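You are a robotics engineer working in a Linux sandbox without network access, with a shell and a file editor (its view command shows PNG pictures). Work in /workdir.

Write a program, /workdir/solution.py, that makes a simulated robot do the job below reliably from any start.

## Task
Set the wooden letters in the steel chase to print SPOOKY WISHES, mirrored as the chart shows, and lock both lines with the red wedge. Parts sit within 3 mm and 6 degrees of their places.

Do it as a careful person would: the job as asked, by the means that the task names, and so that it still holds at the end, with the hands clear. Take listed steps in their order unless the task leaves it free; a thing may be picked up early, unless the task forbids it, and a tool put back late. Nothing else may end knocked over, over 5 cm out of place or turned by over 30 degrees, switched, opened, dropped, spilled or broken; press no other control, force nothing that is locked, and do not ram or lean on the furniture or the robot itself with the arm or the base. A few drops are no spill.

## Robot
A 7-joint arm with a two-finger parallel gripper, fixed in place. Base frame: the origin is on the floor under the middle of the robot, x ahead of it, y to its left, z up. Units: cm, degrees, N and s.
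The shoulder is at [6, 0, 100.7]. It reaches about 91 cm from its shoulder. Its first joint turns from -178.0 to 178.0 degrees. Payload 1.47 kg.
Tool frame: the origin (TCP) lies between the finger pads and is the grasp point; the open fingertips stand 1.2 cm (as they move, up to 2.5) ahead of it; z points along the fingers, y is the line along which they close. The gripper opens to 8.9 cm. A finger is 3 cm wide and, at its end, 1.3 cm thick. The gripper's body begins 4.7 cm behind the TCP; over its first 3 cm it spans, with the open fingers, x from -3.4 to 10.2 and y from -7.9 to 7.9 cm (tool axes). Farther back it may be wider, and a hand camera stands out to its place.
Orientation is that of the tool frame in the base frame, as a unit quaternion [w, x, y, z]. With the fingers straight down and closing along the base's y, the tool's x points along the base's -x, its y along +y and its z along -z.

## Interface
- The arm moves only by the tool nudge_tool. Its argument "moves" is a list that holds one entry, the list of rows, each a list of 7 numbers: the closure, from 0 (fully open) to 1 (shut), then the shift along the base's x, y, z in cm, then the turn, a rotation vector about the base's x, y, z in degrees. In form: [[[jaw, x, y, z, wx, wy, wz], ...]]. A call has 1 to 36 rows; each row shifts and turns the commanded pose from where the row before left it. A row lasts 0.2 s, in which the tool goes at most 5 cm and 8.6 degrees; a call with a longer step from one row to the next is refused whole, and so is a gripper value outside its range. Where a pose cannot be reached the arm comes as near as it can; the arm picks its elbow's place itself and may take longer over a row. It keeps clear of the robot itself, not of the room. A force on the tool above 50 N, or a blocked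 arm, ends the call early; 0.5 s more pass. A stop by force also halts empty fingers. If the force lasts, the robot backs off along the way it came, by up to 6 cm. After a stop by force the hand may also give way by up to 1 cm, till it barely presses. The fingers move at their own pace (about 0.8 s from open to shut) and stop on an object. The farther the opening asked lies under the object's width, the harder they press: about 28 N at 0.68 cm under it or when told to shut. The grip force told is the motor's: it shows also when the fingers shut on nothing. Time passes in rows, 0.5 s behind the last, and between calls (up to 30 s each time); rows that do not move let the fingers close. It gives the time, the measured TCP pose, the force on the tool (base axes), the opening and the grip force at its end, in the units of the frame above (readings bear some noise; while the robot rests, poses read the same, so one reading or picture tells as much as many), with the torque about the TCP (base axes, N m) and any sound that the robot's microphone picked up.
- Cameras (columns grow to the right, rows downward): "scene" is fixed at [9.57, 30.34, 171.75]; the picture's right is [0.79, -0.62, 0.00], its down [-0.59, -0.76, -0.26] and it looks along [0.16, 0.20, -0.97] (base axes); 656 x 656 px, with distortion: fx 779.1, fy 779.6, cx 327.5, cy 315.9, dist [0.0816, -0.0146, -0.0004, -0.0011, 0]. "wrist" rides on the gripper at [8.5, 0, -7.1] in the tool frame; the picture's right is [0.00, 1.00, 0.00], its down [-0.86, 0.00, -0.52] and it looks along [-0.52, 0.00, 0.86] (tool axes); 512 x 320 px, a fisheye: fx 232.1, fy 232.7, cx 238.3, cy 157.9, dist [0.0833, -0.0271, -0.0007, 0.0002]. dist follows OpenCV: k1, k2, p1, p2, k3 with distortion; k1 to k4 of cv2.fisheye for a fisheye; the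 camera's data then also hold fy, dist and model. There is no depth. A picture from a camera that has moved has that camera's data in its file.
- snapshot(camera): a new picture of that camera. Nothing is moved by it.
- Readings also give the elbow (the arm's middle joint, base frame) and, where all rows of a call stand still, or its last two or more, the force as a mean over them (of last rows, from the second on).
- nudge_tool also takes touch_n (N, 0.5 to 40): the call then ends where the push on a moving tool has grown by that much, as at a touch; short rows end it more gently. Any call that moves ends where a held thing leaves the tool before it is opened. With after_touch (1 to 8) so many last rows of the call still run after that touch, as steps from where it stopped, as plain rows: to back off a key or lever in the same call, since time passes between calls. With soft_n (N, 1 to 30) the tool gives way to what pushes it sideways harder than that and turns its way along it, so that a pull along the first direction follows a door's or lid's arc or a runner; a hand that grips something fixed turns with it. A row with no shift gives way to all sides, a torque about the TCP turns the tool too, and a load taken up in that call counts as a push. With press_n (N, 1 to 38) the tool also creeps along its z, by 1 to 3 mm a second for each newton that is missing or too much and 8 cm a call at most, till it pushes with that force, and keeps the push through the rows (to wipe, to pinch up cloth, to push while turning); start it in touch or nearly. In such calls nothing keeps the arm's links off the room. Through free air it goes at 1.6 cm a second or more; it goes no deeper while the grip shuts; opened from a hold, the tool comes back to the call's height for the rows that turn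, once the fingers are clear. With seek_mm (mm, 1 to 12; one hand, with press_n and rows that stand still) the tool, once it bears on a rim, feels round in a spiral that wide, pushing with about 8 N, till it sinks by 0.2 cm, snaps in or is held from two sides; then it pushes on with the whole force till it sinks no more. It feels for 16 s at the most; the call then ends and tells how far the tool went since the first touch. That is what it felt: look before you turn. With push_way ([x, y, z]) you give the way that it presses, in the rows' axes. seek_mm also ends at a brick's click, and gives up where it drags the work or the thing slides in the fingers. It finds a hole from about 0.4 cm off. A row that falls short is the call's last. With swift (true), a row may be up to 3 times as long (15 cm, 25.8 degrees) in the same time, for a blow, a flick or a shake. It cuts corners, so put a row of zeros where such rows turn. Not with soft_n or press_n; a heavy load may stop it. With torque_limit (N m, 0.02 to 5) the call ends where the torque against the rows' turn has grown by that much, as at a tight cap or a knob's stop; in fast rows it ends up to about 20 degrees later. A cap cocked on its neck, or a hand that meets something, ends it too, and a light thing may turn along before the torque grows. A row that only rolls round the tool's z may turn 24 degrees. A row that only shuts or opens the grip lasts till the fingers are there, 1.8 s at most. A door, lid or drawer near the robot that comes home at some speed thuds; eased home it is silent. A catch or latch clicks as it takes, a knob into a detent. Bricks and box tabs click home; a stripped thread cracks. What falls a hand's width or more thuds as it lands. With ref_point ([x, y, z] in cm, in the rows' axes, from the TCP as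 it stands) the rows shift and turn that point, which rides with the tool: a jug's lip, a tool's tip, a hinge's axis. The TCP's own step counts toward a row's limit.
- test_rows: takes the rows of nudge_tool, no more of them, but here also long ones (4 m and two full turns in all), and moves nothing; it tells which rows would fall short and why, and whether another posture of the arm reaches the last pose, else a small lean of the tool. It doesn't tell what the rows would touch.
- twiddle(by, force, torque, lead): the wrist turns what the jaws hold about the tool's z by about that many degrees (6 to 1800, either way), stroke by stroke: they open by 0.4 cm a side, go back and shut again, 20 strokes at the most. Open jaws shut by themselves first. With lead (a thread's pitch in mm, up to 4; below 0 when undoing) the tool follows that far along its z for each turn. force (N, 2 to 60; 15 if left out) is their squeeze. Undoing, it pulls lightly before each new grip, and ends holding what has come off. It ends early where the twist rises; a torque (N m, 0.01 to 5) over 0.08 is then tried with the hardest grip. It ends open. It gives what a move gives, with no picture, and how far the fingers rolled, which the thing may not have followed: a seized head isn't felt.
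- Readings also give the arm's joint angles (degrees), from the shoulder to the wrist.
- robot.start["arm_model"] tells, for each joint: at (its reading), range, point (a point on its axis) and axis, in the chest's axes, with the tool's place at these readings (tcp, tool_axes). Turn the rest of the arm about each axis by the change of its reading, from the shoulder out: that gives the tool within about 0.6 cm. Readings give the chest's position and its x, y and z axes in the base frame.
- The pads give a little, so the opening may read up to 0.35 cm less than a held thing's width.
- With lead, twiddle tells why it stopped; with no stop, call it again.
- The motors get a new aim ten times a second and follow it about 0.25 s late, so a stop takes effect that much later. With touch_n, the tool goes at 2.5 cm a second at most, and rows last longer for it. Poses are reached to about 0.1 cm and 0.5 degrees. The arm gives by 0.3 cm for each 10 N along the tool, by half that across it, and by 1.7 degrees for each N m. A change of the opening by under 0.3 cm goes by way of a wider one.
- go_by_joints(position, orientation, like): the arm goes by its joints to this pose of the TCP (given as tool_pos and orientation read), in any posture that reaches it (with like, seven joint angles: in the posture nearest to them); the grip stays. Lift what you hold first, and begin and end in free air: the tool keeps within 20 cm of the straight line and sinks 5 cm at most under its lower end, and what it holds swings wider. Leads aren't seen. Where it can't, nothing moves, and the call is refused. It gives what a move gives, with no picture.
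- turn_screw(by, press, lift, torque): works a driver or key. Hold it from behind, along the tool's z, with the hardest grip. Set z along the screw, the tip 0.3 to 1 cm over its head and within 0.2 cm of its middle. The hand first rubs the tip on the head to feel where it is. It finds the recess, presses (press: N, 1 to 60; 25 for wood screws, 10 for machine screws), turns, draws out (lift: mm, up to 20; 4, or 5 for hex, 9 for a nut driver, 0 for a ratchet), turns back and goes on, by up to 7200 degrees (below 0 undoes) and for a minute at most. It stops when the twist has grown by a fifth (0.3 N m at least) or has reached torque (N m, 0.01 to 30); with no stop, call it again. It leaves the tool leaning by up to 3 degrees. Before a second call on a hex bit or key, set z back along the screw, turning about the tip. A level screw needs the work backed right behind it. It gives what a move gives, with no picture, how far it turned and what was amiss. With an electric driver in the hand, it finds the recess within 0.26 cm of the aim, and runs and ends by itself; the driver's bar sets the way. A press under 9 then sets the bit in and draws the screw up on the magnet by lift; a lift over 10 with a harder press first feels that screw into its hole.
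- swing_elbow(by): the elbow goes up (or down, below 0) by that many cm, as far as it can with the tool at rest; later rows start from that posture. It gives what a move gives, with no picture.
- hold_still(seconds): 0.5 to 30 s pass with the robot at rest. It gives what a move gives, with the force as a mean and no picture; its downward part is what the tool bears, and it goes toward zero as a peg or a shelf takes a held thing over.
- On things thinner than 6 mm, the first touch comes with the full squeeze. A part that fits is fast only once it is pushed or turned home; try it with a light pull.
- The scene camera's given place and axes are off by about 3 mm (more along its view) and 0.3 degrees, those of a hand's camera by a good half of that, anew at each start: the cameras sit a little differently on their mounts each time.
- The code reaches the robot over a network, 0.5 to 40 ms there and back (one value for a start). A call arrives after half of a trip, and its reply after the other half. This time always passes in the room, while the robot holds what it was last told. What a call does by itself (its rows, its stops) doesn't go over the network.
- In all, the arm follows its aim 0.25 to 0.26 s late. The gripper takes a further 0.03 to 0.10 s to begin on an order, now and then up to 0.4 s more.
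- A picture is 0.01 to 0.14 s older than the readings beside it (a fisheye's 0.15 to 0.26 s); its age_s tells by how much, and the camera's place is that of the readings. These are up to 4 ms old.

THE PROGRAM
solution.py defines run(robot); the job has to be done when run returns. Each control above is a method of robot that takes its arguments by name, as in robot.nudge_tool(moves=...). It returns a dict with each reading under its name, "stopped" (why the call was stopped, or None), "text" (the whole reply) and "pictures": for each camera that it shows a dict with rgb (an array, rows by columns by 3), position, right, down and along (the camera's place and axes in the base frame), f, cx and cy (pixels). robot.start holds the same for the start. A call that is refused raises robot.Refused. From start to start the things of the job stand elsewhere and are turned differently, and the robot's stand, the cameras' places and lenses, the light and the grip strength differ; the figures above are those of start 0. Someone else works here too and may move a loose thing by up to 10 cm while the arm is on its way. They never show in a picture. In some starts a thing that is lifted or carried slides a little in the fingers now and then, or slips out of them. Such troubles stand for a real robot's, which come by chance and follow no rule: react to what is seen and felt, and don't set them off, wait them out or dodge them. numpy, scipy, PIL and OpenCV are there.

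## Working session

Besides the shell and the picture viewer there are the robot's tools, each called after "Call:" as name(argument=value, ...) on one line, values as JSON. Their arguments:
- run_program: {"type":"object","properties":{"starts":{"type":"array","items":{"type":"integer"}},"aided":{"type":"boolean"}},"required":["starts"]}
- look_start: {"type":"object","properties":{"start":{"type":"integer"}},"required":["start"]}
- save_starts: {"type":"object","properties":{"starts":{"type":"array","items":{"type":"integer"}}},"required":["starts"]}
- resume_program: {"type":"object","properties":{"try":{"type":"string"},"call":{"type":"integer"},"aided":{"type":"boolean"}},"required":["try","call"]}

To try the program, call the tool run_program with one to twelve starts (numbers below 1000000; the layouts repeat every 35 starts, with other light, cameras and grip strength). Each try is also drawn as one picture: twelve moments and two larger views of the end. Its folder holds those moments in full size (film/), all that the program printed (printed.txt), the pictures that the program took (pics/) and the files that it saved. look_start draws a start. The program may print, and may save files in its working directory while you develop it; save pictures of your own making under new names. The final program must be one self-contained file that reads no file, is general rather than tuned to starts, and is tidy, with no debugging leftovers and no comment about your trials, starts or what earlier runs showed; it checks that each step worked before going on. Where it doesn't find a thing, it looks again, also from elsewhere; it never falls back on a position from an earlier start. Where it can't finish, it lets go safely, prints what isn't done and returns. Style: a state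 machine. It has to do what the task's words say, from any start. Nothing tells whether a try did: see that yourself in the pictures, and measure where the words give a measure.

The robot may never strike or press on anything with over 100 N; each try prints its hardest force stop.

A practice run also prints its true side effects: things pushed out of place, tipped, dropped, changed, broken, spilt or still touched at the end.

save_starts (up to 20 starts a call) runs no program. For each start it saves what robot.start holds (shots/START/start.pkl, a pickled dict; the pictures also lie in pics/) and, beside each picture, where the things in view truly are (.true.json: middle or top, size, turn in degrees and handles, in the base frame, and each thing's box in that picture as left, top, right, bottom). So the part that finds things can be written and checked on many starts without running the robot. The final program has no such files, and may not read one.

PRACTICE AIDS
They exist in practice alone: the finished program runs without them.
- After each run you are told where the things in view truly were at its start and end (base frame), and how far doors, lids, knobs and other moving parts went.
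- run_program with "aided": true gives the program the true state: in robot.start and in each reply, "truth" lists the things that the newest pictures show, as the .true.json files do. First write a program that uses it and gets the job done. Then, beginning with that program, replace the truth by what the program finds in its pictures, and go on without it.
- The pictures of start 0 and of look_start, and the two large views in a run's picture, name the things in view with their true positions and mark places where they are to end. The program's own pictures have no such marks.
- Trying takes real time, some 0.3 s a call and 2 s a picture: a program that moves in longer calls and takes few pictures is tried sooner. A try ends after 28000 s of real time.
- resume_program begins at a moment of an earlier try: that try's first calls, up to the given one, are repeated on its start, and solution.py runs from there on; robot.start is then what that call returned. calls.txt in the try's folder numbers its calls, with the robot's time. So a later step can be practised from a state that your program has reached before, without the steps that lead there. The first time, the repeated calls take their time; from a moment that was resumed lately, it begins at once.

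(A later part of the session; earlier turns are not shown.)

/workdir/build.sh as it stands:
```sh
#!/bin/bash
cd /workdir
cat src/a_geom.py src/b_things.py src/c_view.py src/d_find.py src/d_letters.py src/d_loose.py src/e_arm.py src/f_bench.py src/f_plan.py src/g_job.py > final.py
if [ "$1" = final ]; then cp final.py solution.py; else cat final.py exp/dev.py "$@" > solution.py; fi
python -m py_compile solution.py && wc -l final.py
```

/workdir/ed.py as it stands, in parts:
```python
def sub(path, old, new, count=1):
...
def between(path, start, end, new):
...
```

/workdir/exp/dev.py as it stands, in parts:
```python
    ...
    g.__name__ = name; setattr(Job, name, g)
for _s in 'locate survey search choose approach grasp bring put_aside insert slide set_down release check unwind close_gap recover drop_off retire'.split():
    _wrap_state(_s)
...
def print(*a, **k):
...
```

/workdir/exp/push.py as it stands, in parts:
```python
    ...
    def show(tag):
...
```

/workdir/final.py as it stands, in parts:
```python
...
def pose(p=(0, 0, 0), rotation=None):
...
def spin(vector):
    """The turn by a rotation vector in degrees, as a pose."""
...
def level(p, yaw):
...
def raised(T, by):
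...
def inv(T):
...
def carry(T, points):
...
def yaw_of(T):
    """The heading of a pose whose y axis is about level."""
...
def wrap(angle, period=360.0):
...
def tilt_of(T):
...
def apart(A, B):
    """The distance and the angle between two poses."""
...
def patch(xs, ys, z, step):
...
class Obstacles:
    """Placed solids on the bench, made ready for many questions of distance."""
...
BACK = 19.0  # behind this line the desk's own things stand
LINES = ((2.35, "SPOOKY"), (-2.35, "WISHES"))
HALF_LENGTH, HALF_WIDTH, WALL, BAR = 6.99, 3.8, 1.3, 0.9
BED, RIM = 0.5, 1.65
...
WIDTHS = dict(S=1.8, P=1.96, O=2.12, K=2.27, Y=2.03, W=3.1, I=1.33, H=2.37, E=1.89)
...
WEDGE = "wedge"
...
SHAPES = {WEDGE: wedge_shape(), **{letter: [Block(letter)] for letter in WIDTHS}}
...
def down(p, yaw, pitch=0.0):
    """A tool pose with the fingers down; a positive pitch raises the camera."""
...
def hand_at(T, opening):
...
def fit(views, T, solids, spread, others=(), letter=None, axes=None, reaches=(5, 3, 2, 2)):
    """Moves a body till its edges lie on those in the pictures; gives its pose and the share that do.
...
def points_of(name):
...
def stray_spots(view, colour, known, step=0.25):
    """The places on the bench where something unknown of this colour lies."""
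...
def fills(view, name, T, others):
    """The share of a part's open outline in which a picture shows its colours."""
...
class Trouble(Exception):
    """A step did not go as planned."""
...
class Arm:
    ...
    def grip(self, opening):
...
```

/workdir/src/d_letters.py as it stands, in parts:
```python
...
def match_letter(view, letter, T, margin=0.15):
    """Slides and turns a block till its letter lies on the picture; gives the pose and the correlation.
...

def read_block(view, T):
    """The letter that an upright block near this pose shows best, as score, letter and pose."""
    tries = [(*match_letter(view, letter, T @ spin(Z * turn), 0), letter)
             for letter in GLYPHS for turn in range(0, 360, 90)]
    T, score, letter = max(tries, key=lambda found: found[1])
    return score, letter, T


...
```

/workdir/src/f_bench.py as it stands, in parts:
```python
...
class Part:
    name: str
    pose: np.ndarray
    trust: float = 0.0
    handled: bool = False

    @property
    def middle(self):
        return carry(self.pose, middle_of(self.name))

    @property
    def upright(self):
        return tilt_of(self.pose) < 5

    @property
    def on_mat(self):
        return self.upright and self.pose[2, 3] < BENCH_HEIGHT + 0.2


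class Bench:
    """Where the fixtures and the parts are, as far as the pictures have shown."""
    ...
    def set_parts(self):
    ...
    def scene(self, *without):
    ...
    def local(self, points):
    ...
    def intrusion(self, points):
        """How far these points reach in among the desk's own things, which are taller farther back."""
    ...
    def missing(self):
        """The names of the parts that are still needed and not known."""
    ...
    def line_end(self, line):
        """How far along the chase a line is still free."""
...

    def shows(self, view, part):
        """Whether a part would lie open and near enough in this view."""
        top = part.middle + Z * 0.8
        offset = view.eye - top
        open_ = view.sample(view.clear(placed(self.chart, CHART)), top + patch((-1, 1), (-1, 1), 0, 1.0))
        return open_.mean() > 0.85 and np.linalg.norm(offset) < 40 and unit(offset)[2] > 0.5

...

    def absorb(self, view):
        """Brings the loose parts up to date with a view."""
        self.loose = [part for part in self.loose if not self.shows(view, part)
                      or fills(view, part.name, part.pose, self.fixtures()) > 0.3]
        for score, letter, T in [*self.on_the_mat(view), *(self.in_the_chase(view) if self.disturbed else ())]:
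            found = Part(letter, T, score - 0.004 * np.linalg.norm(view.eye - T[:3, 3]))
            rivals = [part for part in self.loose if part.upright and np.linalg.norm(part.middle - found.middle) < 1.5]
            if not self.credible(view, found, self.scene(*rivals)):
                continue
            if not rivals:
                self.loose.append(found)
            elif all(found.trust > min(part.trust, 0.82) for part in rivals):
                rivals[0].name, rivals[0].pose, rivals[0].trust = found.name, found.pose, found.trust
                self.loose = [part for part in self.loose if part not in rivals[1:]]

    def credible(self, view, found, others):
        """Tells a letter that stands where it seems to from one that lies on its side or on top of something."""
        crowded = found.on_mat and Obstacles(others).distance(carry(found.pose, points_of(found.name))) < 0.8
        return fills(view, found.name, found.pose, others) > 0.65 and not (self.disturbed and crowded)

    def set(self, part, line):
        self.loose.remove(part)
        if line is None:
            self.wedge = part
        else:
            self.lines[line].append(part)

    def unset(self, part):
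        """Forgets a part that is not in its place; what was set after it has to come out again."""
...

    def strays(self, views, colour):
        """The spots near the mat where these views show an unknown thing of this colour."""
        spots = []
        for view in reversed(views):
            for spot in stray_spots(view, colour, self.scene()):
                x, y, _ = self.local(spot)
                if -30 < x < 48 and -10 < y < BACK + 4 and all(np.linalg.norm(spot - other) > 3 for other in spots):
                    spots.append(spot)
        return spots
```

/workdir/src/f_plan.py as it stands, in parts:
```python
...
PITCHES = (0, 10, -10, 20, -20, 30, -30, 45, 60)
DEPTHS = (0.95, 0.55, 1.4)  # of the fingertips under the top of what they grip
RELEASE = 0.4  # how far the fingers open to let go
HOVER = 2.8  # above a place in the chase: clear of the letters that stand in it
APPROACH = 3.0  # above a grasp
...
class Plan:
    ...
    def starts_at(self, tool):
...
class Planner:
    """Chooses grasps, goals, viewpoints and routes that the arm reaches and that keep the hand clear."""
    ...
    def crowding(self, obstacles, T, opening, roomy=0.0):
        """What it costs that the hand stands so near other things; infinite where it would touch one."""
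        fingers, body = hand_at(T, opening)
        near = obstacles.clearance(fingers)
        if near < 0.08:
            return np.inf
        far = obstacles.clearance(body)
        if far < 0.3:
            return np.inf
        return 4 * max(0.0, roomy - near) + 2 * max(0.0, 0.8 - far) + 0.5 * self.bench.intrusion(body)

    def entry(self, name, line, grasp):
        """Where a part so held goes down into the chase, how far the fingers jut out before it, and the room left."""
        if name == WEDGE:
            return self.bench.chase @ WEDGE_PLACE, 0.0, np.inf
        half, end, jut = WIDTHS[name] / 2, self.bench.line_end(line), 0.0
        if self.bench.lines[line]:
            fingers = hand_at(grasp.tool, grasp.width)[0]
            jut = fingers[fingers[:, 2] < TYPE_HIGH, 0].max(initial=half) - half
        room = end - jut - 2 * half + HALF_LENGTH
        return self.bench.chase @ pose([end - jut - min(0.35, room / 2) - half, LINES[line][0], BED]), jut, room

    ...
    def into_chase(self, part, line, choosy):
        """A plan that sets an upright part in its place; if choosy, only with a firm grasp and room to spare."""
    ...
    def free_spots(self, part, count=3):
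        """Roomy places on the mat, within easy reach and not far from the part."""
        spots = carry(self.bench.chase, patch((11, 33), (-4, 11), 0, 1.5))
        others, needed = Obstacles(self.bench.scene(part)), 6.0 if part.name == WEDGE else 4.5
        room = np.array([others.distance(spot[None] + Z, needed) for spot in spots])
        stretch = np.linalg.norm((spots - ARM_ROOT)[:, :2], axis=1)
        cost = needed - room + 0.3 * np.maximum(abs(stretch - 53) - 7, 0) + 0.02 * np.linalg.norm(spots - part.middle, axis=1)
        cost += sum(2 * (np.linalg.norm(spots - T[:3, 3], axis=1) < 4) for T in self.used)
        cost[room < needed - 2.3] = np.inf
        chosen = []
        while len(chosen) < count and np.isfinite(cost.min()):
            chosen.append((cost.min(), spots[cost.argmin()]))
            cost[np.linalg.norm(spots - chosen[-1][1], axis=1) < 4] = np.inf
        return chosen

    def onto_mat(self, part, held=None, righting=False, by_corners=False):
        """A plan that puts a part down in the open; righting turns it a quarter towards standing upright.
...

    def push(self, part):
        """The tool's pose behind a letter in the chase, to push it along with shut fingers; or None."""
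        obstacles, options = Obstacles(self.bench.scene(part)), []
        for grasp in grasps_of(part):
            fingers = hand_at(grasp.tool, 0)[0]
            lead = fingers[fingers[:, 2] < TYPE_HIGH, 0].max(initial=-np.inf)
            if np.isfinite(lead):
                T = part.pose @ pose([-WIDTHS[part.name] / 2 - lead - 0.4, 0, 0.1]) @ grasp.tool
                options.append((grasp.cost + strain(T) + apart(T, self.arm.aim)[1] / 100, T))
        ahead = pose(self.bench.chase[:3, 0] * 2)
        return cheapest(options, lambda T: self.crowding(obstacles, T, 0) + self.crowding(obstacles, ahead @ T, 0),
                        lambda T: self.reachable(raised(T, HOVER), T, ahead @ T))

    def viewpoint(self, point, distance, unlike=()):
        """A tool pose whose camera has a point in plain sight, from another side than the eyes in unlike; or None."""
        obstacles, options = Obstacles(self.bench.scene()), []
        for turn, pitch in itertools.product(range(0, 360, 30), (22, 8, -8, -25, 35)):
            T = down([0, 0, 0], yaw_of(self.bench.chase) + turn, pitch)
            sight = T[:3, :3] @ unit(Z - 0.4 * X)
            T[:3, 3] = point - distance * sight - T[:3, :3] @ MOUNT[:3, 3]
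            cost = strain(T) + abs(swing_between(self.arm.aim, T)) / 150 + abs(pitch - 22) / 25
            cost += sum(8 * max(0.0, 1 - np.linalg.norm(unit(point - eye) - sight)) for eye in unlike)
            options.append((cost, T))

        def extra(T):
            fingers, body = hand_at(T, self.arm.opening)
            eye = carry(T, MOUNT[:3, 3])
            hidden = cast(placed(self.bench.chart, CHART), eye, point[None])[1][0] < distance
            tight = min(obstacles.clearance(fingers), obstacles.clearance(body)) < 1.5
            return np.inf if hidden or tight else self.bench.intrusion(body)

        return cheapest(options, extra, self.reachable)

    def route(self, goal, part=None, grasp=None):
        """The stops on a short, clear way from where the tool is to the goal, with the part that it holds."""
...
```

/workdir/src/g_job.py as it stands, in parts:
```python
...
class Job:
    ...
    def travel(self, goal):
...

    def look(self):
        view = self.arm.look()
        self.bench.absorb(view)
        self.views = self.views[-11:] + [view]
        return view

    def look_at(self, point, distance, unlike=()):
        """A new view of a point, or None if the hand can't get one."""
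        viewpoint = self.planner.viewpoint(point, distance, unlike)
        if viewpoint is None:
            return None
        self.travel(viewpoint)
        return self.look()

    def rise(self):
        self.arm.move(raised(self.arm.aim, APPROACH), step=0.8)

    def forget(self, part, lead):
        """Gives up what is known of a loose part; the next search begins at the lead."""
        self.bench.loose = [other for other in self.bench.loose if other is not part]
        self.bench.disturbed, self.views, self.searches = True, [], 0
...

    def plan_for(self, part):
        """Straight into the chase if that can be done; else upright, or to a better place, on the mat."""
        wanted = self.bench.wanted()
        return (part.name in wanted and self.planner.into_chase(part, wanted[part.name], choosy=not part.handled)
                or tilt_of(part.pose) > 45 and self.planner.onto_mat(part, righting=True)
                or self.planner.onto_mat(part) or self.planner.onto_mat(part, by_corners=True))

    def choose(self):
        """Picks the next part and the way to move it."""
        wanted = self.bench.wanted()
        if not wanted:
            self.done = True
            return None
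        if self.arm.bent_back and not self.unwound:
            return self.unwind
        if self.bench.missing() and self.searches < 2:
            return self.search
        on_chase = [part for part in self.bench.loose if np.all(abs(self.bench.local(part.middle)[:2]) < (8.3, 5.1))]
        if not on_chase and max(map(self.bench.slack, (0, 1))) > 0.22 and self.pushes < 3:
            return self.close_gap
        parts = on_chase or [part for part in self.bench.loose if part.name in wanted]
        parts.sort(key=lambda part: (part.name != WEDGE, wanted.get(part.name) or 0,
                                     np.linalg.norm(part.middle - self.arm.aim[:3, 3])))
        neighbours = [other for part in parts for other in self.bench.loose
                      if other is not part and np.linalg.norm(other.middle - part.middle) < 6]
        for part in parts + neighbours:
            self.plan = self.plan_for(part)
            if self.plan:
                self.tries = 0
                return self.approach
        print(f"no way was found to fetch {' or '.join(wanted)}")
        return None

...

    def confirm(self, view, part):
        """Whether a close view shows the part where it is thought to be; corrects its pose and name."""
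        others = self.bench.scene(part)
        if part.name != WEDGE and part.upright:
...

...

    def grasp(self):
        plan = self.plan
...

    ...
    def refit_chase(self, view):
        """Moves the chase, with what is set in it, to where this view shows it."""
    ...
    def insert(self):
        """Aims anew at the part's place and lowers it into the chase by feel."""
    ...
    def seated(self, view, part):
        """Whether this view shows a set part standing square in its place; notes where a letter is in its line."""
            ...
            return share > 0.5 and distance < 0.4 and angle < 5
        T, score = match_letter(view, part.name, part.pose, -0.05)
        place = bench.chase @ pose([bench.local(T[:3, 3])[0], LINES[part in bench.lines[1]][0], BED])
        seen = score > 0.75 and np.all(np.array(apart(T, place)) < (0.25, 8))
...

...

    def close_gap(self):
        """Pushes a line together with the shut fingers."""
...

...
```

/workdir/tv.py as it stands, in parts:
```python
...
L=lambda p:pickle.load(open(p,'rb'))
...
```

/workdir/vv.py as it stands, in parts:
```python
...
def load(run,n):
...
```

```bash
cat /tmp/bash_jobs.1000/a7a237466dcf/stdout; tail -3 /tmp/bash_jobs.1000/a7a237466dcf/stderr
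```

```text
mat 0 570 ('score', array([0.78, 0.82, 0.88, 0.94])) ('share', array([0.36, 0.61, 0.74, 0.85])) ('pen', array([0.24, 0.52, 1.23, 1.5 ]))
mat 20 727 ('score', array([0.78, 0.8 , 0.88, 0.94])) ('share', array([0.25, 0.56, 0.73, 0.9 ])) ('pen', array([0.1 , 0.22, 1.12, 1.5 ]))
mat 28 542 ('score', array([0.8 , 0.85, 0.9 , 0.95])) ('share', array([0.31, 0.58, 0.79, 0.95])) ('pen', array([-0.05,  0.23,  1.35,  1.5 ]))
chase 0 9 ('score', array([0.79, 0.79, 0.84, 0.86])) ('share', array([0.37, 0.39, 0.6 , 0.85])) ('pen', array([-0.18, -0.17, -0.13, -0.07]))
chase 20 11 ('score', array([0.81, 0.81, 0.82, 0.86])) ('share', array([0.8 , 0.8 , 0.82, 0.91])) ('pen', array([-0.12, -0.11, -0.09, -0.02]))
chase 28 9 ('score', array([0.79, 0.8 , 0.82, 0.88])) ('share', array([0.73, 0.74, 0.79, 0.9 ])) ('pen', array([-0.08, -0.08, -0.08, -0.06]))
conf 0 196 ('score', array([0.62, 0.8 , 0.87, 0.93])) ('share', array([0.25, 0.43, 0.73, 0.83])) ('pen', array([-0.24, -0.12,  1.02,  1.5 ]))
100
start5 8 I mat False score 0.85 share 0.88 dist 17.87 tilt 0.00 dz 0.12 pen 1.50
start1 5 K mat False score 0.88 share 0.78 dist 29.60 tilt 0.00 dz 0.12 pen 1.50
start15 14 S mat False score 0.89 share 0.78 dist 30.24 tilt 0.00 dz 0.12 pen 1.50
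start9 5 K mat False score 0.89 share 0.78 dist 28.42 tilt 0.00 dz 0.12 pen 1.50
start15 39 K mat False score 0.81 share 0.76 dist 18.82 tilt 0.00 dz 0.12 pen 1.50
start15 88 K mat False score 0.96 share 0.75 dist 27.68 tilt 0.00 dz 0.12 pen 1.50
start32 24 H mat False score 0.89 share 0.73 dist 26.85 tilt 0.00 dz 0.12 pen 1.50
start3 5 I mat False score 0.78 share 0.72 dist 34.45 tilt 0.00 dz 0.12 pen 1.50
start4 14 S chase True score 0.87 share 0.72 dist 24.16 tilt 30.00 dz 0.62 pen -0.48
start9 16 H mat False score 0.92 share 0.71 dist 28.79 tilt 0.00 dz 0.12 pen 1.50
start5 29 I mat False score 0.85 share 0.70 dist 19.70 tilt 0.00 dz 0.12 pen 1.50
start15 98 P mat False score 0.86 share 0.68 dist 37.19 tilt 0.00 dz 0.12 pen 1.50
start25 8 K mat False score 0.95 share 0.66 dist 31.15 tilt 0.00 dz 0.12 pen 1.50
start5 8 H mat False score 0.95 share 0.65 dist 30.91 tilt 0.00 dz 0.12 pen 0.18
start32 14 P mat False score 0.87 share 0.64 dist 21.01 tilt 0.00 dz 0.12 pen 1.50
start5 68 I mat False score 0.90 share 0.64 dist 50.27 tilt 0.00 dz 0.12 pen 1.49
start9 9 H mat False score 0.92 share 0.63 dist 27.59 tilt 0.00 dz 0.12 pen 1.50
start4 12 S chase True score 0.86 share 0.60 dist 23.44 tilt 30.00 dz 0.62 pen -0.44
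start32 89 I chase False score 0.78 share 0.60 dist 29.58 tilt 0.00 dz 0.13 pen -0.06
start32 64 O chase True score 0.85 share 0.59 dist 20.27 tilt 41.00 dz 0.63 pen -0.05
start32 10 P mat False score 0.92 share 0.58 dist 33.00 tilt 0.00 dz 0.12 pen 1.50
start15 7 E mat False score 0.79 share 0.57 dist 28.94 tilt 0.00 dz 0.12 pen 1.50
start32 42 P mat False score 0.85 share 0.56 dist 23.81 tilt 0.00 dz 0.12 pen 1.50
start4 109 O mat False score 0.90 share 0.54 dist 12.79 tilt 0.00 dz 0.12 pen 1.16
start15 19 P mat False score 0.83 share 0.53 dist 26.80 tilt 0.00 dz 0.12 pen 1.50
start32 60 O chase True score 0.88 share 0.52 dist 23.98 tilt 41.00 dz 0.63 pen -0.15
start9 13 S mat False score 0.97 share 0.52 dist 26.74 tilt 0.00 dz 0.12 pen 1.50
start22 16 Y mat False score 0.80 share 0.52 dist 16.78 tilt 0.00 dz 0.12 pen 1.50
start9 16 Y mat False score 0.84 share 0.52 dist 27.31 tilt 0.00 dz 0.12 pen 1.50
start25 39 Y mat False score 0.83 share 0.52 dist 27.15 tilt 0.00 dz 0.12 pen 1.50
start9 9 P mat False score 0.85 share 0.51 dist 34.74 tilt 0.00 dz 0.12 pen 1.50
start5 5 S mat False score 0.78 share 0.50 dist 35.99 tilt 0.00 dz 0.12 pen 0.50
```

```bash
cd /workdir && cp -r src src_022 && cat > e1.py <<'EOF'
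from ed import *
# ---- stands
sub('d_letters.py','''def read_block(view, T):''','''def stands(view, letter, T, others):
    """Whether a picture shows a block's edges where they would be in this pose."""
    return fit([view], T, SHAPES[letter], (0.1, 0.1, 0, 0, 0, 1), others, letter, reaches=(3, 2))[1] > 0.6


def read_block(view, T):''')
sub('f_bench.py','''    handled: bool = False

''','''    handled: bool = False
    studied: bool = False  # an S looks much the same after half a turn, so its way up is found with care

    def revise(self, name, T):
        """Takes a new reading, but keeps the way up of an S that has been studied and not moved since."""
        turn = wrap(yaw_of(T) - yaw_of(self.pose))
        self.studied &= name == self.name and abs(wrap(turn, 180)) < 20 and apart(T, self.pose)[0] < 1
        self.name, self.pose = name, T @ spin(Z * 180) if self.studied and abs(turn) > 90 else T

''')
sub('f_bench.py','''    def absorb(self, view):
        """Brings the loose parts up to date with a view."""
        self.loose = [part for part in self.loose if not self.shows(view, part)
''','''    def absorb(self, view, keep=None):
        """Brings the loose parts up to date with a view; the one to keep stays even if it doesn't show."""
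        self.loose = [part for part in self.loose if part is keep or not self.shows(view, part)
''')
sub('f_bench.py','''                rivals[0].name, rivals[0].pose, rivals[0].trust = found.name, found.pose, found.trust
''','''                rivals[0].revise(found.name, found.pose)
                rivals[0].trust = found.trust
''')
between('f_bench.py','''    def credible(''','''    def set(self''','''    def credible(self, view, found, others):
        """Tells a letter that stands where it seems to from one that leans, or lies on its side or on something."""
        if fills(view, found.name, found.pose, others) < 0.65:
            return False
        gap = Obstacles(others).distance(carry(raised(found.pose, 0.3), points_of(found.name)))
        return not self.disturbed or gap > (0.8 if found.on_mat else -0.25) and stands(view, found.name, found.pose, others)

''')
between('f_bench.py','''    def strays(''','','''    def covered(self, view):
        """The places of the set letters that should be legible in this view and are not."""
        return [part.middle for part in self.lines[0] + self.lines[1]
                if self.shows(view, part) and np.linalg.norm(part.middle - view.eye) < 28
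                and match_letter(view, part.name, part.pose, -0.05)[1] < 0.6]

    def strays(self, views, colour):
        """The spots near the mat where these views show an unknown thing of this colour, or one on the set letters."""
        spots = []
        for view in reversed(views):
            for spot in stray_spots(view, colour, self.scene()) + (self.covered(view) if colour == "wood" else []):
                x, y, _ = self.local(spot)
                if -30 < x < 48 and -10 < y < BACK + 4 and all(np.linalg.norm(spot - other) > 3 for other in spots):
                    spots.append(spot)
        return spots


''')
sub('f_bench.py','''    def shows(self, view, part):''','''    def in_line(self, line, along):
        return self.chase @ pose([along, LINES[line][0], BED])

    def shows(self, view, part):''')
# ---- planner
sub('f_plan.py','''        return self.bench.chase @ pose([end - jut - min(0.35, room / 2) - half, LINES[line][0], BED]), jut, room''',
 '''        return self.bench.in_line(line, end - jut - min(0.35, room / 2) - half), jut, room''')
sub('f_plan.py','+ 0.5 * self.bench.intrusion(body)','+ 3 * self.bench.intrusion(body)')
sub('f_plan.py','patch((11, 33), (-4, 11), 0, 1.5)','patch((11, 33), (-4, 9.5), 0, 1.5)')
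sub('f_plan.py','''    def push(self, part):''','''    def ways_for(self, part):
        """Straight into the chase if that can be done; else upright, or to a better place, on the mat."""
        wanted = self.bench.wanted()
        if part.name in wanted:
            yield self.into_chase(part, wanted[part.name], choosy=not part.handled)
        if tilt_of(part.pose) > 45:
            yield self.onto_mat(part, righting=True)
        yield self.onto_mat(part)
        yield self.onto_mat(part, by_corners=True)

    def plan_for(self, part):
        """The first way that keeps the hand off the desk's own things, else the one that comes least near them."""
        risks = []
        for plan in filter(None, self.ways_for(part)):
            risk = self.bench.intrusion(hand_at(plan.pick, plan.opening)[1])
            if risk < 0.3:
                return plan
            risks.append((risk, plan))
        return min(risks, key=lambda item: item[0])[1] if risks else None

    def push(self, part):''')
sub('f_plan.py','def viewpoint(self, point, distance, unlike=()):','def viewpoint(self, point, distance, unlike, pitches):')
sub('f_plan.py','itertools.product(range(0, 360, 30), (22, 8, -8, -25, 35))','itertools.product(range(0, 360, 30), pitches)')
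sub('f_plan.py','''            return np.inf if hidden or tight else self.bench.intrusion(body)''','''            return np.inf if hidden or tight or self.bench.intrusion(body) > 0.3 else 0.0''')
sub('f_plan.py','''DEPTHS = ''','''STEEP, SLANTING = (22, 8, 35), (-8, -25)  # the tool's pitches for looking down and from the side
DEPTHS = ''')
# ---- job
between('g_job.py','''    def look(self):''','''    def rise(''','''    def look(self):
        view = self.arm.look()
        self.bench.absorb(view, keep=self.plan and self.plan.part)
        self.views = self.views[-11:] + [view]
        return view

    def look_at(self, point, distance, unlike=(), pitches=STEEP + SLANTING):
        """A new view of a point, or None if the hand can't get one."""
        viewpoint = self.planner.viewpoint(point, distance, unlike, pitches)
        if viewpoint is None:
            return None
        self.travel(viewpoint)
        return self.look()

    def look_down_on(self, part, unlike=()):
        """A steep view of a part from as near as the hand can get one, or None."""
        views = (self.look_at(part.middle, distance, unlike, STEEP) for distance in (15.5, 18, 22))
        return next(filter(None, views), None)

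''')
between('g_job.py','''    def plan_for(''','''    def choose(''','')
sub('g_job.py','''            self.plan = self.plan_for(part)
            if self.plan:
                self.tries = 0
                return self.approach
''','''            self.plan = self.planner.plan_for(part)
            if self.plan:
                self.tries = 0
                return self.study if part.name == "S" and part.upright and not part.studied else self.approach
        if self.bench.missing() and self.searches < 4:
            return self.search
''')
between('g_job.py','''    def confirm(''','''    def grasp(''','''    def study(self):
        """Tells the head of an S from its foot, by their slight difference in steep, close views."""
        part, eyes, lead = self.plan.part, [], 0.0
        poses = [part.pose, part.pose @ spin(Z * 180)]
        while abs(lead) < 0.009 and len(eyes) < 3 and (view := self.look_down_on(part, eyes)):
            poses, scores = zip(*[match_letter(view, "S", T, -0.05) for T in poses])
            if max(scores) < 0.8:
                raise Trouble("S is not where it was seen")
            lead += scores[0] - scores[1]
            eyes.append(view.eye)
        part.name, part.pose, part.studied = "S", poses[int(lead < 0)], True
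        self.plan = part in self.bench.loose and self.planner.plan_for(part)
        return self.approach if self.plan else self.choose

    def confirm(self, view, part):
        """Whether a close view shows the part where it is thought to be; corrects its pose and name."""
        others = self.bench.scene(part)
        if part.name != WEDGE and part.upright:
            score, name, T = read_block(view, part.pose)
            legible = score > 0.8 and stands(view, name, T, others)
            if legible:
                part.revise(name, T)
            return legible
        part.pose = fit([view], part.pose, SHAPES[part.name], (0.3, 0.3, 0, 0, 0, 3), others, part.name)[0]
        return fills(view, part.name, part.pose, others) > 0.6

    def approach(self):
        """Goes over the part and makes sure, from close by, what it is and where; if it is hidden there, from above."""
        part, name = self.plan.part, self.plan.part.name
        self.arm.grip(self.plan.opening)
        self.travel(raised(self.plan.pick, APPROACH))
        hidden = not self.confirm(self.look(), part)
        if hidden and not ((view := self.look_down_on(part)) and self.confirm(view, part)) or part not in self.bench.loose:
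            raise Trouble(f"{name} is not where it was seen")
        known = part.name == name and (part.studied or name != "S" or not part.upright)
        self.plan = known and self.planner.plan_for(part)
        if not self.plan:
            return self.choose
        self.tries += 1
        return self.grasp if hidden or self.plan.starts_at(self.arm.aim) or self.tries > 3 else self.approach

''')
between('g_job.py','''        T, score = match_letter(view, part.name, part.pose, -0.05)
        place''','''    def close_gap(''','''        line = int(part in bench.lines[1])
        before = bench.lines[line][:bench.lines[line].index(part)]
        home = HALF_LENGTH - sum(WIDTHS[other.name] for other in before) - WIDTHS[part.name] / 2
        T, score = max((match_letter(view, part.name, T, -0.05) for T in (part.pose, bench.in_line(line, home))),
                       key=lambda found: found[1])
        along = bench.local(T[:3, 3])[0]
        place = bench.in_line(line, along)
        distance, angle = apart(T, place)
        seen = score > 0.82 and along < home + 0.35 and distance < 0.22 and angle < 8
        seen = seen and stands(view, part.name, place, bench.scene(part))
        if seen:
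            part.pose = place
        return seen

    def check(self):
        """Makes sure that the part and its neighbour stand in their places; towards the end, that all do."""
        bench = self.bench
        complete = set(bench.wanted()) <= {WEDGE}
        unseen, eyes = bench.set_parts() if complete else bench.lines[self.line][-2:], []
        for count in range(complete, 5):
            if unseen:
                point = np.mean([part.middle for part in unseen], 0)
                view = self.look_at(point, 21, eyes, STEEP if count < 3 else SLANTING) if count else self.arm.look()
                if view:
                    self.refit_chase(view)
                    unseen = [part for part in unseen if not self.seated(view, part)]
                    eyes += [view.eye] * (count > 0)
        for part in unseen:
            bench.unset(part)
            self.leads.append(part.middle)
        if unseen:
            raise Trouble(f"not seen in place: {' '.join(part.name for part in unseen)}")
        return self.choose

''')
EOF
python e1.py && sed -i "s/'locate survey search choose approach/'locate survey search choose study approach/" exp/dev.py && ./build.sh exp/drops.py && cat > t3.py <<'EOF'
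from tv import *
from types import SimpleNamespace as NS
W=L('world010.pkl')
def world(s):
    C,K,H,Tw=W[s]; b=Bench(); b.chase,b.chart,b.holder=C,K,H
    for x in json.load(open(f'shots/{s}/pics/000_scene.true.json'))['things']:
        if 'letter' in x['name']: b.loose.append(Part(x['name'].split()[1].upper(),level([*x['centre'][:2],75],x['yaw'])))
        if 'wedge' in x['name']: b.loose.append(Part(WEDGE,Tw if x['tilt']>5 else level([*x['centre'][:2],x['foot_top_z'][0]],x['yaw'])))
    return b
def play(b,only=None):
    arm=NS(aim=b.chase@down([20,0,20],270,22),opening=4.,can_reach=lambda st:True); P=Planner(arm,b); out=[]
    for _ in range(24):
        if not b.wanted(): break
        name,line=next(iter(b.wanted().items())); part=[p for p in b.loose if p.name==name][0]
        t0=time.time(); plan=P.plan_for(part); dt=time.time()-t0
        if not plan: out.append(name+' NONE'); break
        g=plan.grasp.tool; pit=np.degrees(np.arcsin(plan.pick[2,0])); nv=''
        if name=='S': nv=next(('' if d==15.5 else ' v%d'%d for d in (15.5,18,22) if P.viewpoint(part.middle,d,(),STEEP) is not None),' NOVIEW')
        try:
            arm.opening=plan.opening; r1=P.route(raised(plan.pick,APPROACH)); arm.aim=raised(plan.pick,APPROACH); arm.opening=plan.grasp.width
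            r2=P.route(raised(plan.goal@g,HOVER),part,plan.grasp); arm.aim=raised(plan.goal@g,HOVER); hh=max((T@inv(g))[2,3] for T in r2)-75
        except Trouble: hh=-1
        intr=b.intrusion(hand_at(plan.pick,plan.opening)[1])
        out.append('%s%s%s%d%s%s%s%s'%(name[0],'' if plan.final else '>mat','x' if abs(g[1,1])<.7 else '|',round(pit),' h%.0f'%hh if hh>8 or hh<0 else '',' i%.1f'%intr if intr>.3 else '',nv,' %.0fs'%dt if dt>8 else ''))
        if plan.final:
            b.loose.remove(part)
            if line is None: b.wedge=part
            else: part.pose=b.in_line(line,b.line_end(line)-WIDTHS[name]/2); b.lines[line].append(part)
            if only: break
        else: part.pose=plan.goal; part.handled=True
    return ', '.join(out)
if __name__=='__main__':
  for s in [int(a) for a in sys.argv[1:]] or W: print(s,play(world(s)),flush=True)
EOF
(python t3.py 1 3 4 5 15 19 > a.txt 2>&1 & python t3.py 20 22 25 26 29 32 > b.txt 2>&1; wait); cat a.txt b.txt
```

```text
1915 final.py
1 S|10, P|0, O|0, O|0, K|0, Y|10, W|0, I|0, S|30, H|0, E|0, S|20, w|0
3 S|0, P|0, Ox20, O|0, K|0, Y|-10, W|0, I|0, S|0, H|20, E|0, S|45, w|10
4 Sx0, P>matx30, P|0, O|10, O|10, K|10, Y|-20, W|0, I|0, S|0, H|0, E|0, S|0, wx10
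5 S>mat|45, S|0, P|-20, O|30, O|60, Kx0, Y>mat|0, Yx0, W|0, I|10, S|0, H|0, E|30, S|0, w|0
15 Sx10, P|45, Ox20, Ox0, Kx0, Y>mat|20, Yx0, W|0, Ix20, S|-10, H>mat|60 11s, H|10 h8, E|0, S|10, w|0
19 S>matx20, S|0, P|0, O|0, O|10, K|0, Y>matx20, Y|10, W|0, I|0, S|0, H|30, E|0, S|0 h8, w|10
20 S|30, P|0, Ox20, O|0, Kx0, Y|-10, W|0, I|30, S|0, H|0, E|0, S|0, w>mat|60, w|-10
22 S|0, P|10, O|30, O|10, K|-20, Y>matx20, Y|20, W|0, I|0, S|0, H|0, Ex10, S|20, w|20
25 Sx0, P>matx30, Px10, Ox0 h8, O|10, K|0, Y>matx10, Y|0, W|0, I|0, S|-10, Hx20, E|0, S|0, w|0
26 S|0, P|-10, O|0, O|0, K|0, Y|0, W|0, I|30, S|10, H|0, E|0, S|10, w|0
29 S|0, P|0, O|10, O|20, K|0, Y>matx-10, Y|0, W|0, I|0, S|0, H|0, Ex-10, S|0, w|0
32 S>mat|60, S|-10, P|10, O|0, O|10, K|0, Y|-10, W|0, Ix0 h8, S|0, H|0 h8, E|0, S|10 h12, w|0
```

```bash
cd /workdir && cat > t.py <<'EOF'
from t3 import *
for s in map(int,sys.argv[1:]):
  for u,v in ((22,16.4),(40,16.4),(30,14)):
    res=[]
    for yaw in (0,25,45,70,90):
        b=world(s); b.loose=[p for p in b.loose if np.linalg.norm(b.local(p.middle)[:2]-[u,v])>4]
        b.loose.insert(0,Part('S',b.chase@level([u,v,0],yaw)))
        res.append(play(b,True))
    print(s,u,v,' / '.join(res),flush=True)
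EOF
(timeout 550 python t.py 25 4 > a.txt 2>&1 & timeout 550 python t.py 3 22 > b.txt 2>&1; wait); cat a.txt b.txt
```

```text
25 22 16.4 S>matx20, S|45 / S>matx20, S|45 / S>matx60, S|45 / S>mat|20, Sx0 / S>mat|20, Sx0
25 40 16.4 S>matx20, S|45 / S>matx20, S|45 / S>matx60, S|45 / S>mat|20, Sx0 / S>mat|20, Sx0
25 30 14 S>matx20, S|45 / Sx-10 / S>matx20, S|45 / S>mat|20, Sx0 / S>mat|20, Sx0
4 22 16.4 S>matx20, Sx0 / S>matx20, Sx0 / S>matx60, S|0 / S>mat|20, S|0 / S>mat|20, S|0
4 40 16.4 S>matx20, Sx0 / S>matx20, Sx0 / S>mat|60, S|0 / S>mat|20, S|0 / S>mat|20, S|0
4 30 14 S>matx20, Sx0 / Sx-10 h8 / S|10 / S|-10 / S|10
3 22 16.4 Sx-10 / S>matx20, Sx0 / S>matx45, S|0 / S>mat|30, S|10 / S|-10
3 40 16.4 S>matx20, Sx0 / S>matx30, Sx10 / S>mat|30, S|0 / S>mat|30, S|10 / S|20
3 30 14 S>matx20, Sx0 / S>matx20, Sx0 / S|-20 / S|0 / S|20
22 22 16.4 S>matx20, Sx0 / S>matx20, Sx0 / S>matx45, S|0 / S>mat|20, S|0 / S>mat|20, S|0
22 40 16.4 S>matx20, Sx0 / S>matx20, Sx0 / S>matx45, S|0 / S>mat|20, S|0 / S>mat|20, S|0
22 30 14 S>matx20, Sx0 / S>matx20, Sx0 / S>matx20, Sx0 / S|0 / S>mat|20, S|0
```

```bash
cd /workdir && rm -rf runs/019_* runs/020_* && du -sh runs && ./build.sh exp/drops.py
```

```text
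1.2G	runs
1915 final.py
```

Call:
run_program(starts=[1,25,22,4,46,52], aided=true)

```text
start 1: the program ran to its end; ended at 1098 s after 683 calls; force stops 0; side effects: none; picture: runs/023_start1/film.png
truly, at the start (base frame, cm): letter s block middle [66.2, 36.9, 76.2], turned -122.0 degrees; letter p block middle [40.5, 42.7, 76.2], turned -87.0 degrees; letter o block middle [50.9, 48.8, 76.2], turned 150.0 degrees; letter o block middle [57.6, 46.9, 76.2], turned 147.0 degrees; letter k block middle [46.8, 32.3, 76.2], turned -120.0 degrees; letter y block middle [46.7, 60.6, 76.2], turned -7.0 degrees; letter w block middle [44.9, 53.0, 76.2], turned 3.0 degrees; letter i block middle [44.4, 37.9, 76.2], turned 174.0 degrees; letter s block middle [55.7, 54.9, 76.2], turned 50.0 degrees; letter h block middle [47.0, 44.1, 76.2], turned 8.0 degrees; letter e block middle [50.8, 37.3, 76.2], turned 40.0 degrees; letter s block middle [62.6, 48.6, 76.2], turned 51.0 degrees; locking wedge middle [57.4, 40.9, 77.0], turned -50.0 degrees
truly, at the end (base frame, cm): letter s block middle [35.5, 41.6, 76.2], turned -20.0 degrees; letter p block middle [34.6, 58.3, 76.7], turned -45.0 degrees; letter o block middle [33.1, 59.7, 76.7], turned 135.0 degrees; letter o block middle [31.6, 61.2, 76.7], turned 135.0 degrees; letter k block middle [30.1, 62.8, 76.7], turned -45.0 degrees; letter y block middle [28.6, 64.3, 76.7], turned -45.0 degrees; letter w block middle [32.1, 54.1, 76.7], turned -45.0 degrees; letter i block middle [30.5, 55.6, 76.7], turned -45.0 degrees; letter s block middle [35.9, 57.0, 76.7], turned -45.0 degrees; letter h block middle [28.0, 58.2, 76.7], turned 135.0 degrees; letter e block middle [26.5, 59.8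, 76.7], turned -45.0 degrees; letter s block middle [29.4, 56.7, 76.7], turned -45.0 degrees; locking wedge middle [57.4, 40.9, 77.0], turned -50.0 degrees; pen pot middle [62.6, 60.5, 79.9], turned 135.0 degrees; type chart middle [30.3, 74.7, 83.1], turned -39.0 degrees; desk lamp switch middle [73.2, 57.9, 77.2], slid to -0.0 (shut 0.0, open 0.2)
truly, parts that move: desk lamp switch slides from 0 (shut) to 2 (open) mm: -0 at the start, -0 to -0 on the way, -0 at the end; swing lid turns from 0 (shut) to 80 (open) degrees: 0 at the start, 0 to 0 on the way, 0 at the end
bring: x
bring: x
no way was found to fetch S
Not finished. Set so far: SPOOKY / WISHE; the wedge is not in.
time 1098 calls 683 views 155

start 25: the program ran to its end; ended at 1033 s after 612 calls; force stops 0; side effects: none; picture: runs/023_start25/film.png
truly, at the start (base frame, cm): letter s block middle [43.7, 45.3, 76.2], turned 21.0 degrees; letter p block middle [36.8, 63.2, 76.2], turned 172.0 degrees; letter o block middle [36.1, 55.6, 76.2], turned -21.0 degrees; letter o block middle [40.2, 51.3, 76.2], turned -8.0 degrees; letter k block middle [40.2, 34.6, 76.2], turned -159.0 degrees; letter y block middle [51.0, 48.1, 76.2], turned -61.0 degrees; letter w block middle [38.1, 40.7, 76.2], turned -28.0 degrees; letter i block middle [43.7, 30.0, 76.2], turned 65.0 degrees; letter s block middle [40.5, 60.1, 76.2], turned -172.0 degrees; letter h block middle [47.1, 58.4, 76.2], turned 147.0 degrees; letter e block middle [36.4, 47.0, 76.2], turned -73.0 degrees; letter s block middle [28.5, 54.5, 76.2], turned 115.0 degrees; locking wedge middle [45.6, 40.5, 77.0], turned -38.0 degrees
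truly, at the end (base frame, cm): letter s block middle [18.8, 60.3, 76.7], turned -45.0 degrees; letter p block middle [23.9, 61.8, 76.7], turned -45.0 degrees; letter o block middle [22.5, 63.3, 76.7], turned 135.0 degrees; letter o block middle [21.0, 64.8, 76.7], turned 135.0 degrees; letter k block middle [19.5, 66.3, 76.7], turned -45.0 degrees; letter y block middle [17.9, 67.8, 76.7], turned -45.0 degrees; letter w block middle [21.5, 57.6, 76.7], turned -45.0 degrees; letter i block middle [19.9, 59.2, 76.7], turned -45.0 degrees; letter s block middle [14.6, 64.6, 76.7], turned -45.0 degrees; letter h block middle [17.4, 61.8, 76.7], turned 135.0 degrees; letter e block middle [15.9, 63.3, 76.7], turned -45.0 degrees; letter s block middle [25.2, 60.5, 76.7], turned -45.0 degrees; locking wedge middle [15.0, 67.5, 77.5], turned 135.0 degrees; type chart middle [23.9, 75.7, 83.1], turned -56.0 degrees; pen pot middle [52.0, 64.0, 79.9], turned 135.0 degrees; swing lid middle [52.6, 84.5, 88.7], turned to 0.0 degrees (shut 0.0, open 80.0)
truly, parts that move: desk lamp switch slides from 0 (shut) to 2 (open) mm: -0 at the start, -0 to -0 on the way, -0 at the end; swing lid turns from 0 (shut) to 80 (open) degrees: 0 at the start, 0 to 0 on the way, 0 at the end
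bring: x
bring: x
bring: the arm was stopped on its way
bring: x
bring: real stop
SPOOKY WISHES is set and locked.
time 1033 calls 612 views 92

start 22: the program ran to its end; ended at 984 s after 607 calls; force stops 0; side effects: none; picture: runs/023_start22/film.png
truly, at the start (base frame, cm): letter s block middle [49.7, 51.3, 76.2], turned -167.0 degrees; letter p block middle [25.3, 57.9, 76.2], turned -159.0 degrees; letter o block middle [36.8, 69.3, 76.2], turned 25.0 degrees; letter o block middle [32.4, 41.2, 76.2], turned -29.0 degrees; letter k block middle [28.0, 48.7, 76.2], turned 100.0 degrees; letter y block middle [30.3, 71.5, 76.2], turned 154.0 degrees; letter w block middle [32.7, 54.1, 76.2], turned 70.0 degrees; letter i block middle [23.7, 51.4, 76.2], turned -101.0 degrees; letter s block middle [31.8, 60.9, 76.2], turned 138.0 degrees; letter h block middle [15.2, 58.2, 76.2], turned 105.0 degrees; letter e block middle [23.8, 67.8, 76.2], turned 69.0 degrees; letter s block middle [37.3, 45.3, 76.2], turned 156.0 degrees; locking wedge middle [41.4, 43.5, 77.4], turned -45.0 degrees
truly, at the end (base frame, cm): letter s block middle [7.5, 71.7, 76.7], turned -45.0 degrees; letter p block middle [16.8, 68.9, 76.7], turned -45.0 degrees; letter o block middle [15.4, 70.3, 76.7], turned 135.0 degrees; letter o block middle [14.0, 71.8, 76.7], turned 135.0 degrees; letter k block middle [12.4, 73.3, 76.7], turned -45.0 degrees; letter y block middle [10.9, 74.9, 76.7], turned -44.0 degrees; letter w block middle [14.4, 64.7, 76.7], turned -45.0 degrees; letter i block middle [12.9, 66.2, 76.7], turned -45.0 degrees; letter s block middle [11.7, 67.3, 76.7], turned -45.0 degrees; letter h block middle [10.3, 68.8, 76.7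], turned 135.0 degrees; letter e block middle [8.8, 70.3, 76.7], turned -45.0 degrees; letter s block middle [18.2, 67.5, 76.7], turned -45.0 degrees; locking wedge middle [7.9, 74.6, 77.5], turned 135.0 degrees; type chart middle [10.2, 86.3, 83.1], turned -20.0 degrees; pen pot middle [44.9, 71.1, 79.9], turned 135.0 degrees; swing lid middle [45.5, 91.6, 88.7], turned to 0.0 degrees (shut 0.0, open 80.0)
truly, parts that move: desk lamp switch slides from 0 (shut) to 2 (open) mm: -0 at the start, -0 to -0 on the way, -0 at the end; swing lid turns from 0 (shut) to 80 (open) degrees: 0 at the start, 0 to 0 on the way, 0 at the end
bring: x
bring: x
bring: x
SPOOKY WISHES is set and locked.
time 984 calls 607 views 92

start 4: the program ran to its end; ended at 1071 s after 650 calls; force stops 0; side effects: none; picture: runs/023_start4/film.png
truly, at the start (base frame, cm): letter s block middle [59.2, 40.7, 76.2], turned -114.0 degrees; letter p block middle [45.9, 66.0, 76.2], turned 166.0 degrees; letter o block middle [41.4, 51.4, 76.2], turned 144.0 degrees; letter o block middle [45.4, 44.2, 76.2], turned -44.0 degrees; letter k block middle [57.1, 47.2, 76.2], turned 129.0 degrees; letter y block middle [36.2, 53.4, 76.2], turned 75.0 degrees; letter w block middle [51.4, 33.6, 76.2], turned -92.0 degrees; letter i block middle [49.9, 46.9, 76.2], turned -120.0 degrees; letter s block middle [29.6, 52.0, 76.2], turned 115.0 degrees; letter h block middle [40.9, 58.8, 76.2], turned 148.0 degrees; letter e block middle [33.7, 48.8, 76.2], turned -168.0 degrees; letter s block middle [34.6, 62.0, 76.2], turned 175.0 degrees; locking wedge middle [41.2, 39.4, 77.0], turned -106.0 degrees
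truly, at the end (base frame, cm): letter s block middle [18.1, 68.1, 76.7], turned -45.0 degrees; letter p block middle [27.5, 65.4, 76.7], turned -45.0 degrees; letter o block middle [24.6, 68.3, 76.7], turned -45.0 degrees; letter o block middle [26.1, 66.8, 76.7], turned -45.0 degrees; letter k block middle [23.1, 69.9, 76.7], turned -45.0 degrees; letter y block middle [21.5, 71.4, 76.7], turned -45.0 degrees; letter w block middle [25.1, 61.2, 76.7], turned -45.0 degrees; letter i block middle [23.5, 62.7, 76.7], turned -45.0 degrees; letter s block middle [28.8, 64.1, 76.7], turned -45.0 degrees; letter h block middle [20.9, 65.3, 76.7], turned -45.0 degrees; letter e block middle [19.4, 66.8, 76.7], turned -45.0 degrees; letter s block middle [22.3, 63.8, 76.7], turned -45.0 degrees; locking wedge middle [18.5, 70.9, 77.5], turned 135.0 degrees; type chart middle [33.5, 78.8, 83.1], turned -50.0 degrees; pen pot middle [55.5, 67.5, 79.9], turned 135.0 degrees; mounted word stamp middle [45.8, 93.0, 76.1], turned 177.0 degrees
truly, parts that move: desk lamp switch slides from 0 (shut) to 2 (open) mm: -0 at the start, -0 to -0 on the way, -0 at the end
grasp: the fingers met something on the way down to O
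bring: x
grasp: the arm was stopped on its way
grasp: the arm was stopped on its way
grasp: the arm was stopped on its way
bring: x
bring: x
SPOOKY WISHES is set and locked.
time 1071 calls 650 views 94

start 46: the program ran to its end; ended at 1220 s after 792 calls; force stops 0; side effects: none; picture: runs/023_start46/film.png
truly, at the start (base frame, cm): letter s block middle [41.0, 38.0, 76.2], turned 43.0 degrees; letter p block middle [38.1, 33.0, 76.2], turned -150.0 degrees; letter o block middle [26.4, 36.9, 76.2], turned 26.0 degrees; letter o block middle [30.9, 30.8, 76.2], turned 77.0 degrees; letter k block middle [40.5, 21.0, 76.2], turned -170.0 degrees; letter y block middle [52.5, 20.6, 76.2], turned 22.0 degrees; letter w block middle [48.4, 36.4, 76.2], turned -58.0 degrees; letter i block middle [43.7, 44.6, 76.2], turned 72.0 degrees; letter s block middle [28.8, 41.1, 76.2], turned -98.0 degrees; letter h block middle [53.3, 34.2, 76.2], turned 142.0 degrees; letter e block middle [35.0, 40.0, 76.2], turned -36.0 degrees; letter s block middle [46.0, 31.2, 76.2], turned -19.0 degrees; locking wedge middle [58.0, 27.4, 77.0], turned -2.0 degrees
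truly, at the end (base frame, cm): letter s block middle [14.5, 50.4, 76.7], turned -45.0 degrees; letter p block middle [24.0, 47.7, 76.7], turned -45.0 degrees; letter o block middle [22.5, 49.1, 76.7], turned -45.0 degrees; letter o block middle [21.0, 50.6, 76.7], turned 135.0 degrees; letter k block middle [19.5, 52.1, 76.7], turned -45.0 degrees; letter y block middle [18.0, 53.7, 76.7], turned -45.0 degrees; letter w block middle [21.5, 43.4, 76.7], turned -45.0 degrees; letter i block middle [20.0, 45.1, 76.7], turned -45.0 degrees; letter s block middle [18.8, 46.1, 76.7], turned -45.0 degrees; letter h block middle [17.4, 47.6, 76.7], turned 135.0 degrees; letter e block middle [15.8, 49.1, 76.7], turned -45.0 degrees; letter s block middle [25.3, 46.4, 76.7], turned -45.0 degrees; locking wedge middle [15.0, 53.4, 77.5], turned 135.0 degrees; type chart middle [29.4, 58.0, 83.1], turned -53.0 degrees; pen pot middle [52.0, 49.9, 79.9], turned 135.0 degrees; mounted word stamp middle [42.2, 75.3, 76.1], turned 177.0 degrees
truly, parts that move: desk lamp switch slides from 0 (shut) to 2 (open) mm: -0 at the start, -0 to -0 on the way, -0 at the end
bring: x
approach: P is not where it was seen
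approach: P is not where it was seen
unwind: there is no clear way for the hand
bring: x
grasp: the arm was stopped on its way
bring: x
bring: x
SPOOKY WISHES is set and locked.
time 1220 calls 792 views 115

start 52: the program ran to its end; ended at 887 s after 550 calls; force stops 0; side effects: none; picture: runs/023_start52/film.png
truly, at the start (base frame, cm): letter s block middle [20.6, 47.8, 76.2], turned -23.0 degrees; letter p block middle [9.2, 53.2, 76.2], turned -20.0 degrees; letter o block middle [33.4, 44.0, 76.2], turned 179.0 degrees; letter o block middle [31.2, 54.6, 76.2], turned -125.0 degrees; letter k block middle [26.9, 58.8, 76.2], turned 101.0 degrees; letter y block middle [29.6, 29.6, 76.2], turned 146.0 degrees; letter w block middle [26.5, 44.8, 76.2], turned 13.0 degrees; letter i block middle [41.5, 43.8, 76.2], turned 171.0 degrees; letter s block middle [18.2, 54.8, 76.2], turned -16.0 degrees; letter h block middle [24.4, 54.2, 76.2], turned -133.0 degrees; letter e block middle [39.2, 49.9, 76.2], turned 122.0 degrees; letter s block middle [13.5, 48.1, 76.2], turned -157.0 degrees; locking wedge middle [20.0, 39.2, 77.0], turned 40.0 degrees
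truly, at the end (base frame, cm): letter s block middle [11.1, 60.5, 76.7], turned -45.0 degrees; letter p block middle [9.8, 61.8, 76.7], turned -45.0 degrees; letter o block middle [6.9, 64.7, 76.7], turned 135.0 degrees; letter o block middle [8.4, 63.2, 76.7], turned -45.0 degrees; letter k block middle [5.4, 66.3, 76.7], turned -45.0 degrees; letter y block middle [3.9, 67.8, 76.7], turned -45.0 degrees; letter w block middle [7.4, 57.6, 76.7], turned -45.0 degrees; letter i block middle [5.8, 59.2, 76.7], turned 135.0 degrees; letter s block middle [4.7, 60.3, 76.7], turned -45.0 degrees; letter h block middle [3.2, 61.8, 76.7], turned -45.0 degrees; letter e block middle [1.7, 63.3, 76.7], turned -45.0 degrees; letter s block middle [0.4, 64.5, 76.7], turned -45.0 degrees; locking wedge middle [0.8, 67.5, 77.5], turned 135.0 degrees; type chart middle [14.3, 76.3, 83.1], turned -31.0 degrees; pen pot middle [37.8, 64.0, 79.9], turned 135.0 degrees; mounted word stamp middle [28.1, 89.4, 76.1], turned 177.0 degrees
truly, parts that move: desk lamp switch slides from 0 (shut) to 2 (open) mm: -0 at the start, -0 to -0 on the way, -0 at the end
bring: x
bring: x
bring: x
bring: x
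check: not seen in place: wedge
SPOOKY WISHES is set and locked.
time 887 calls 550 views 86
```

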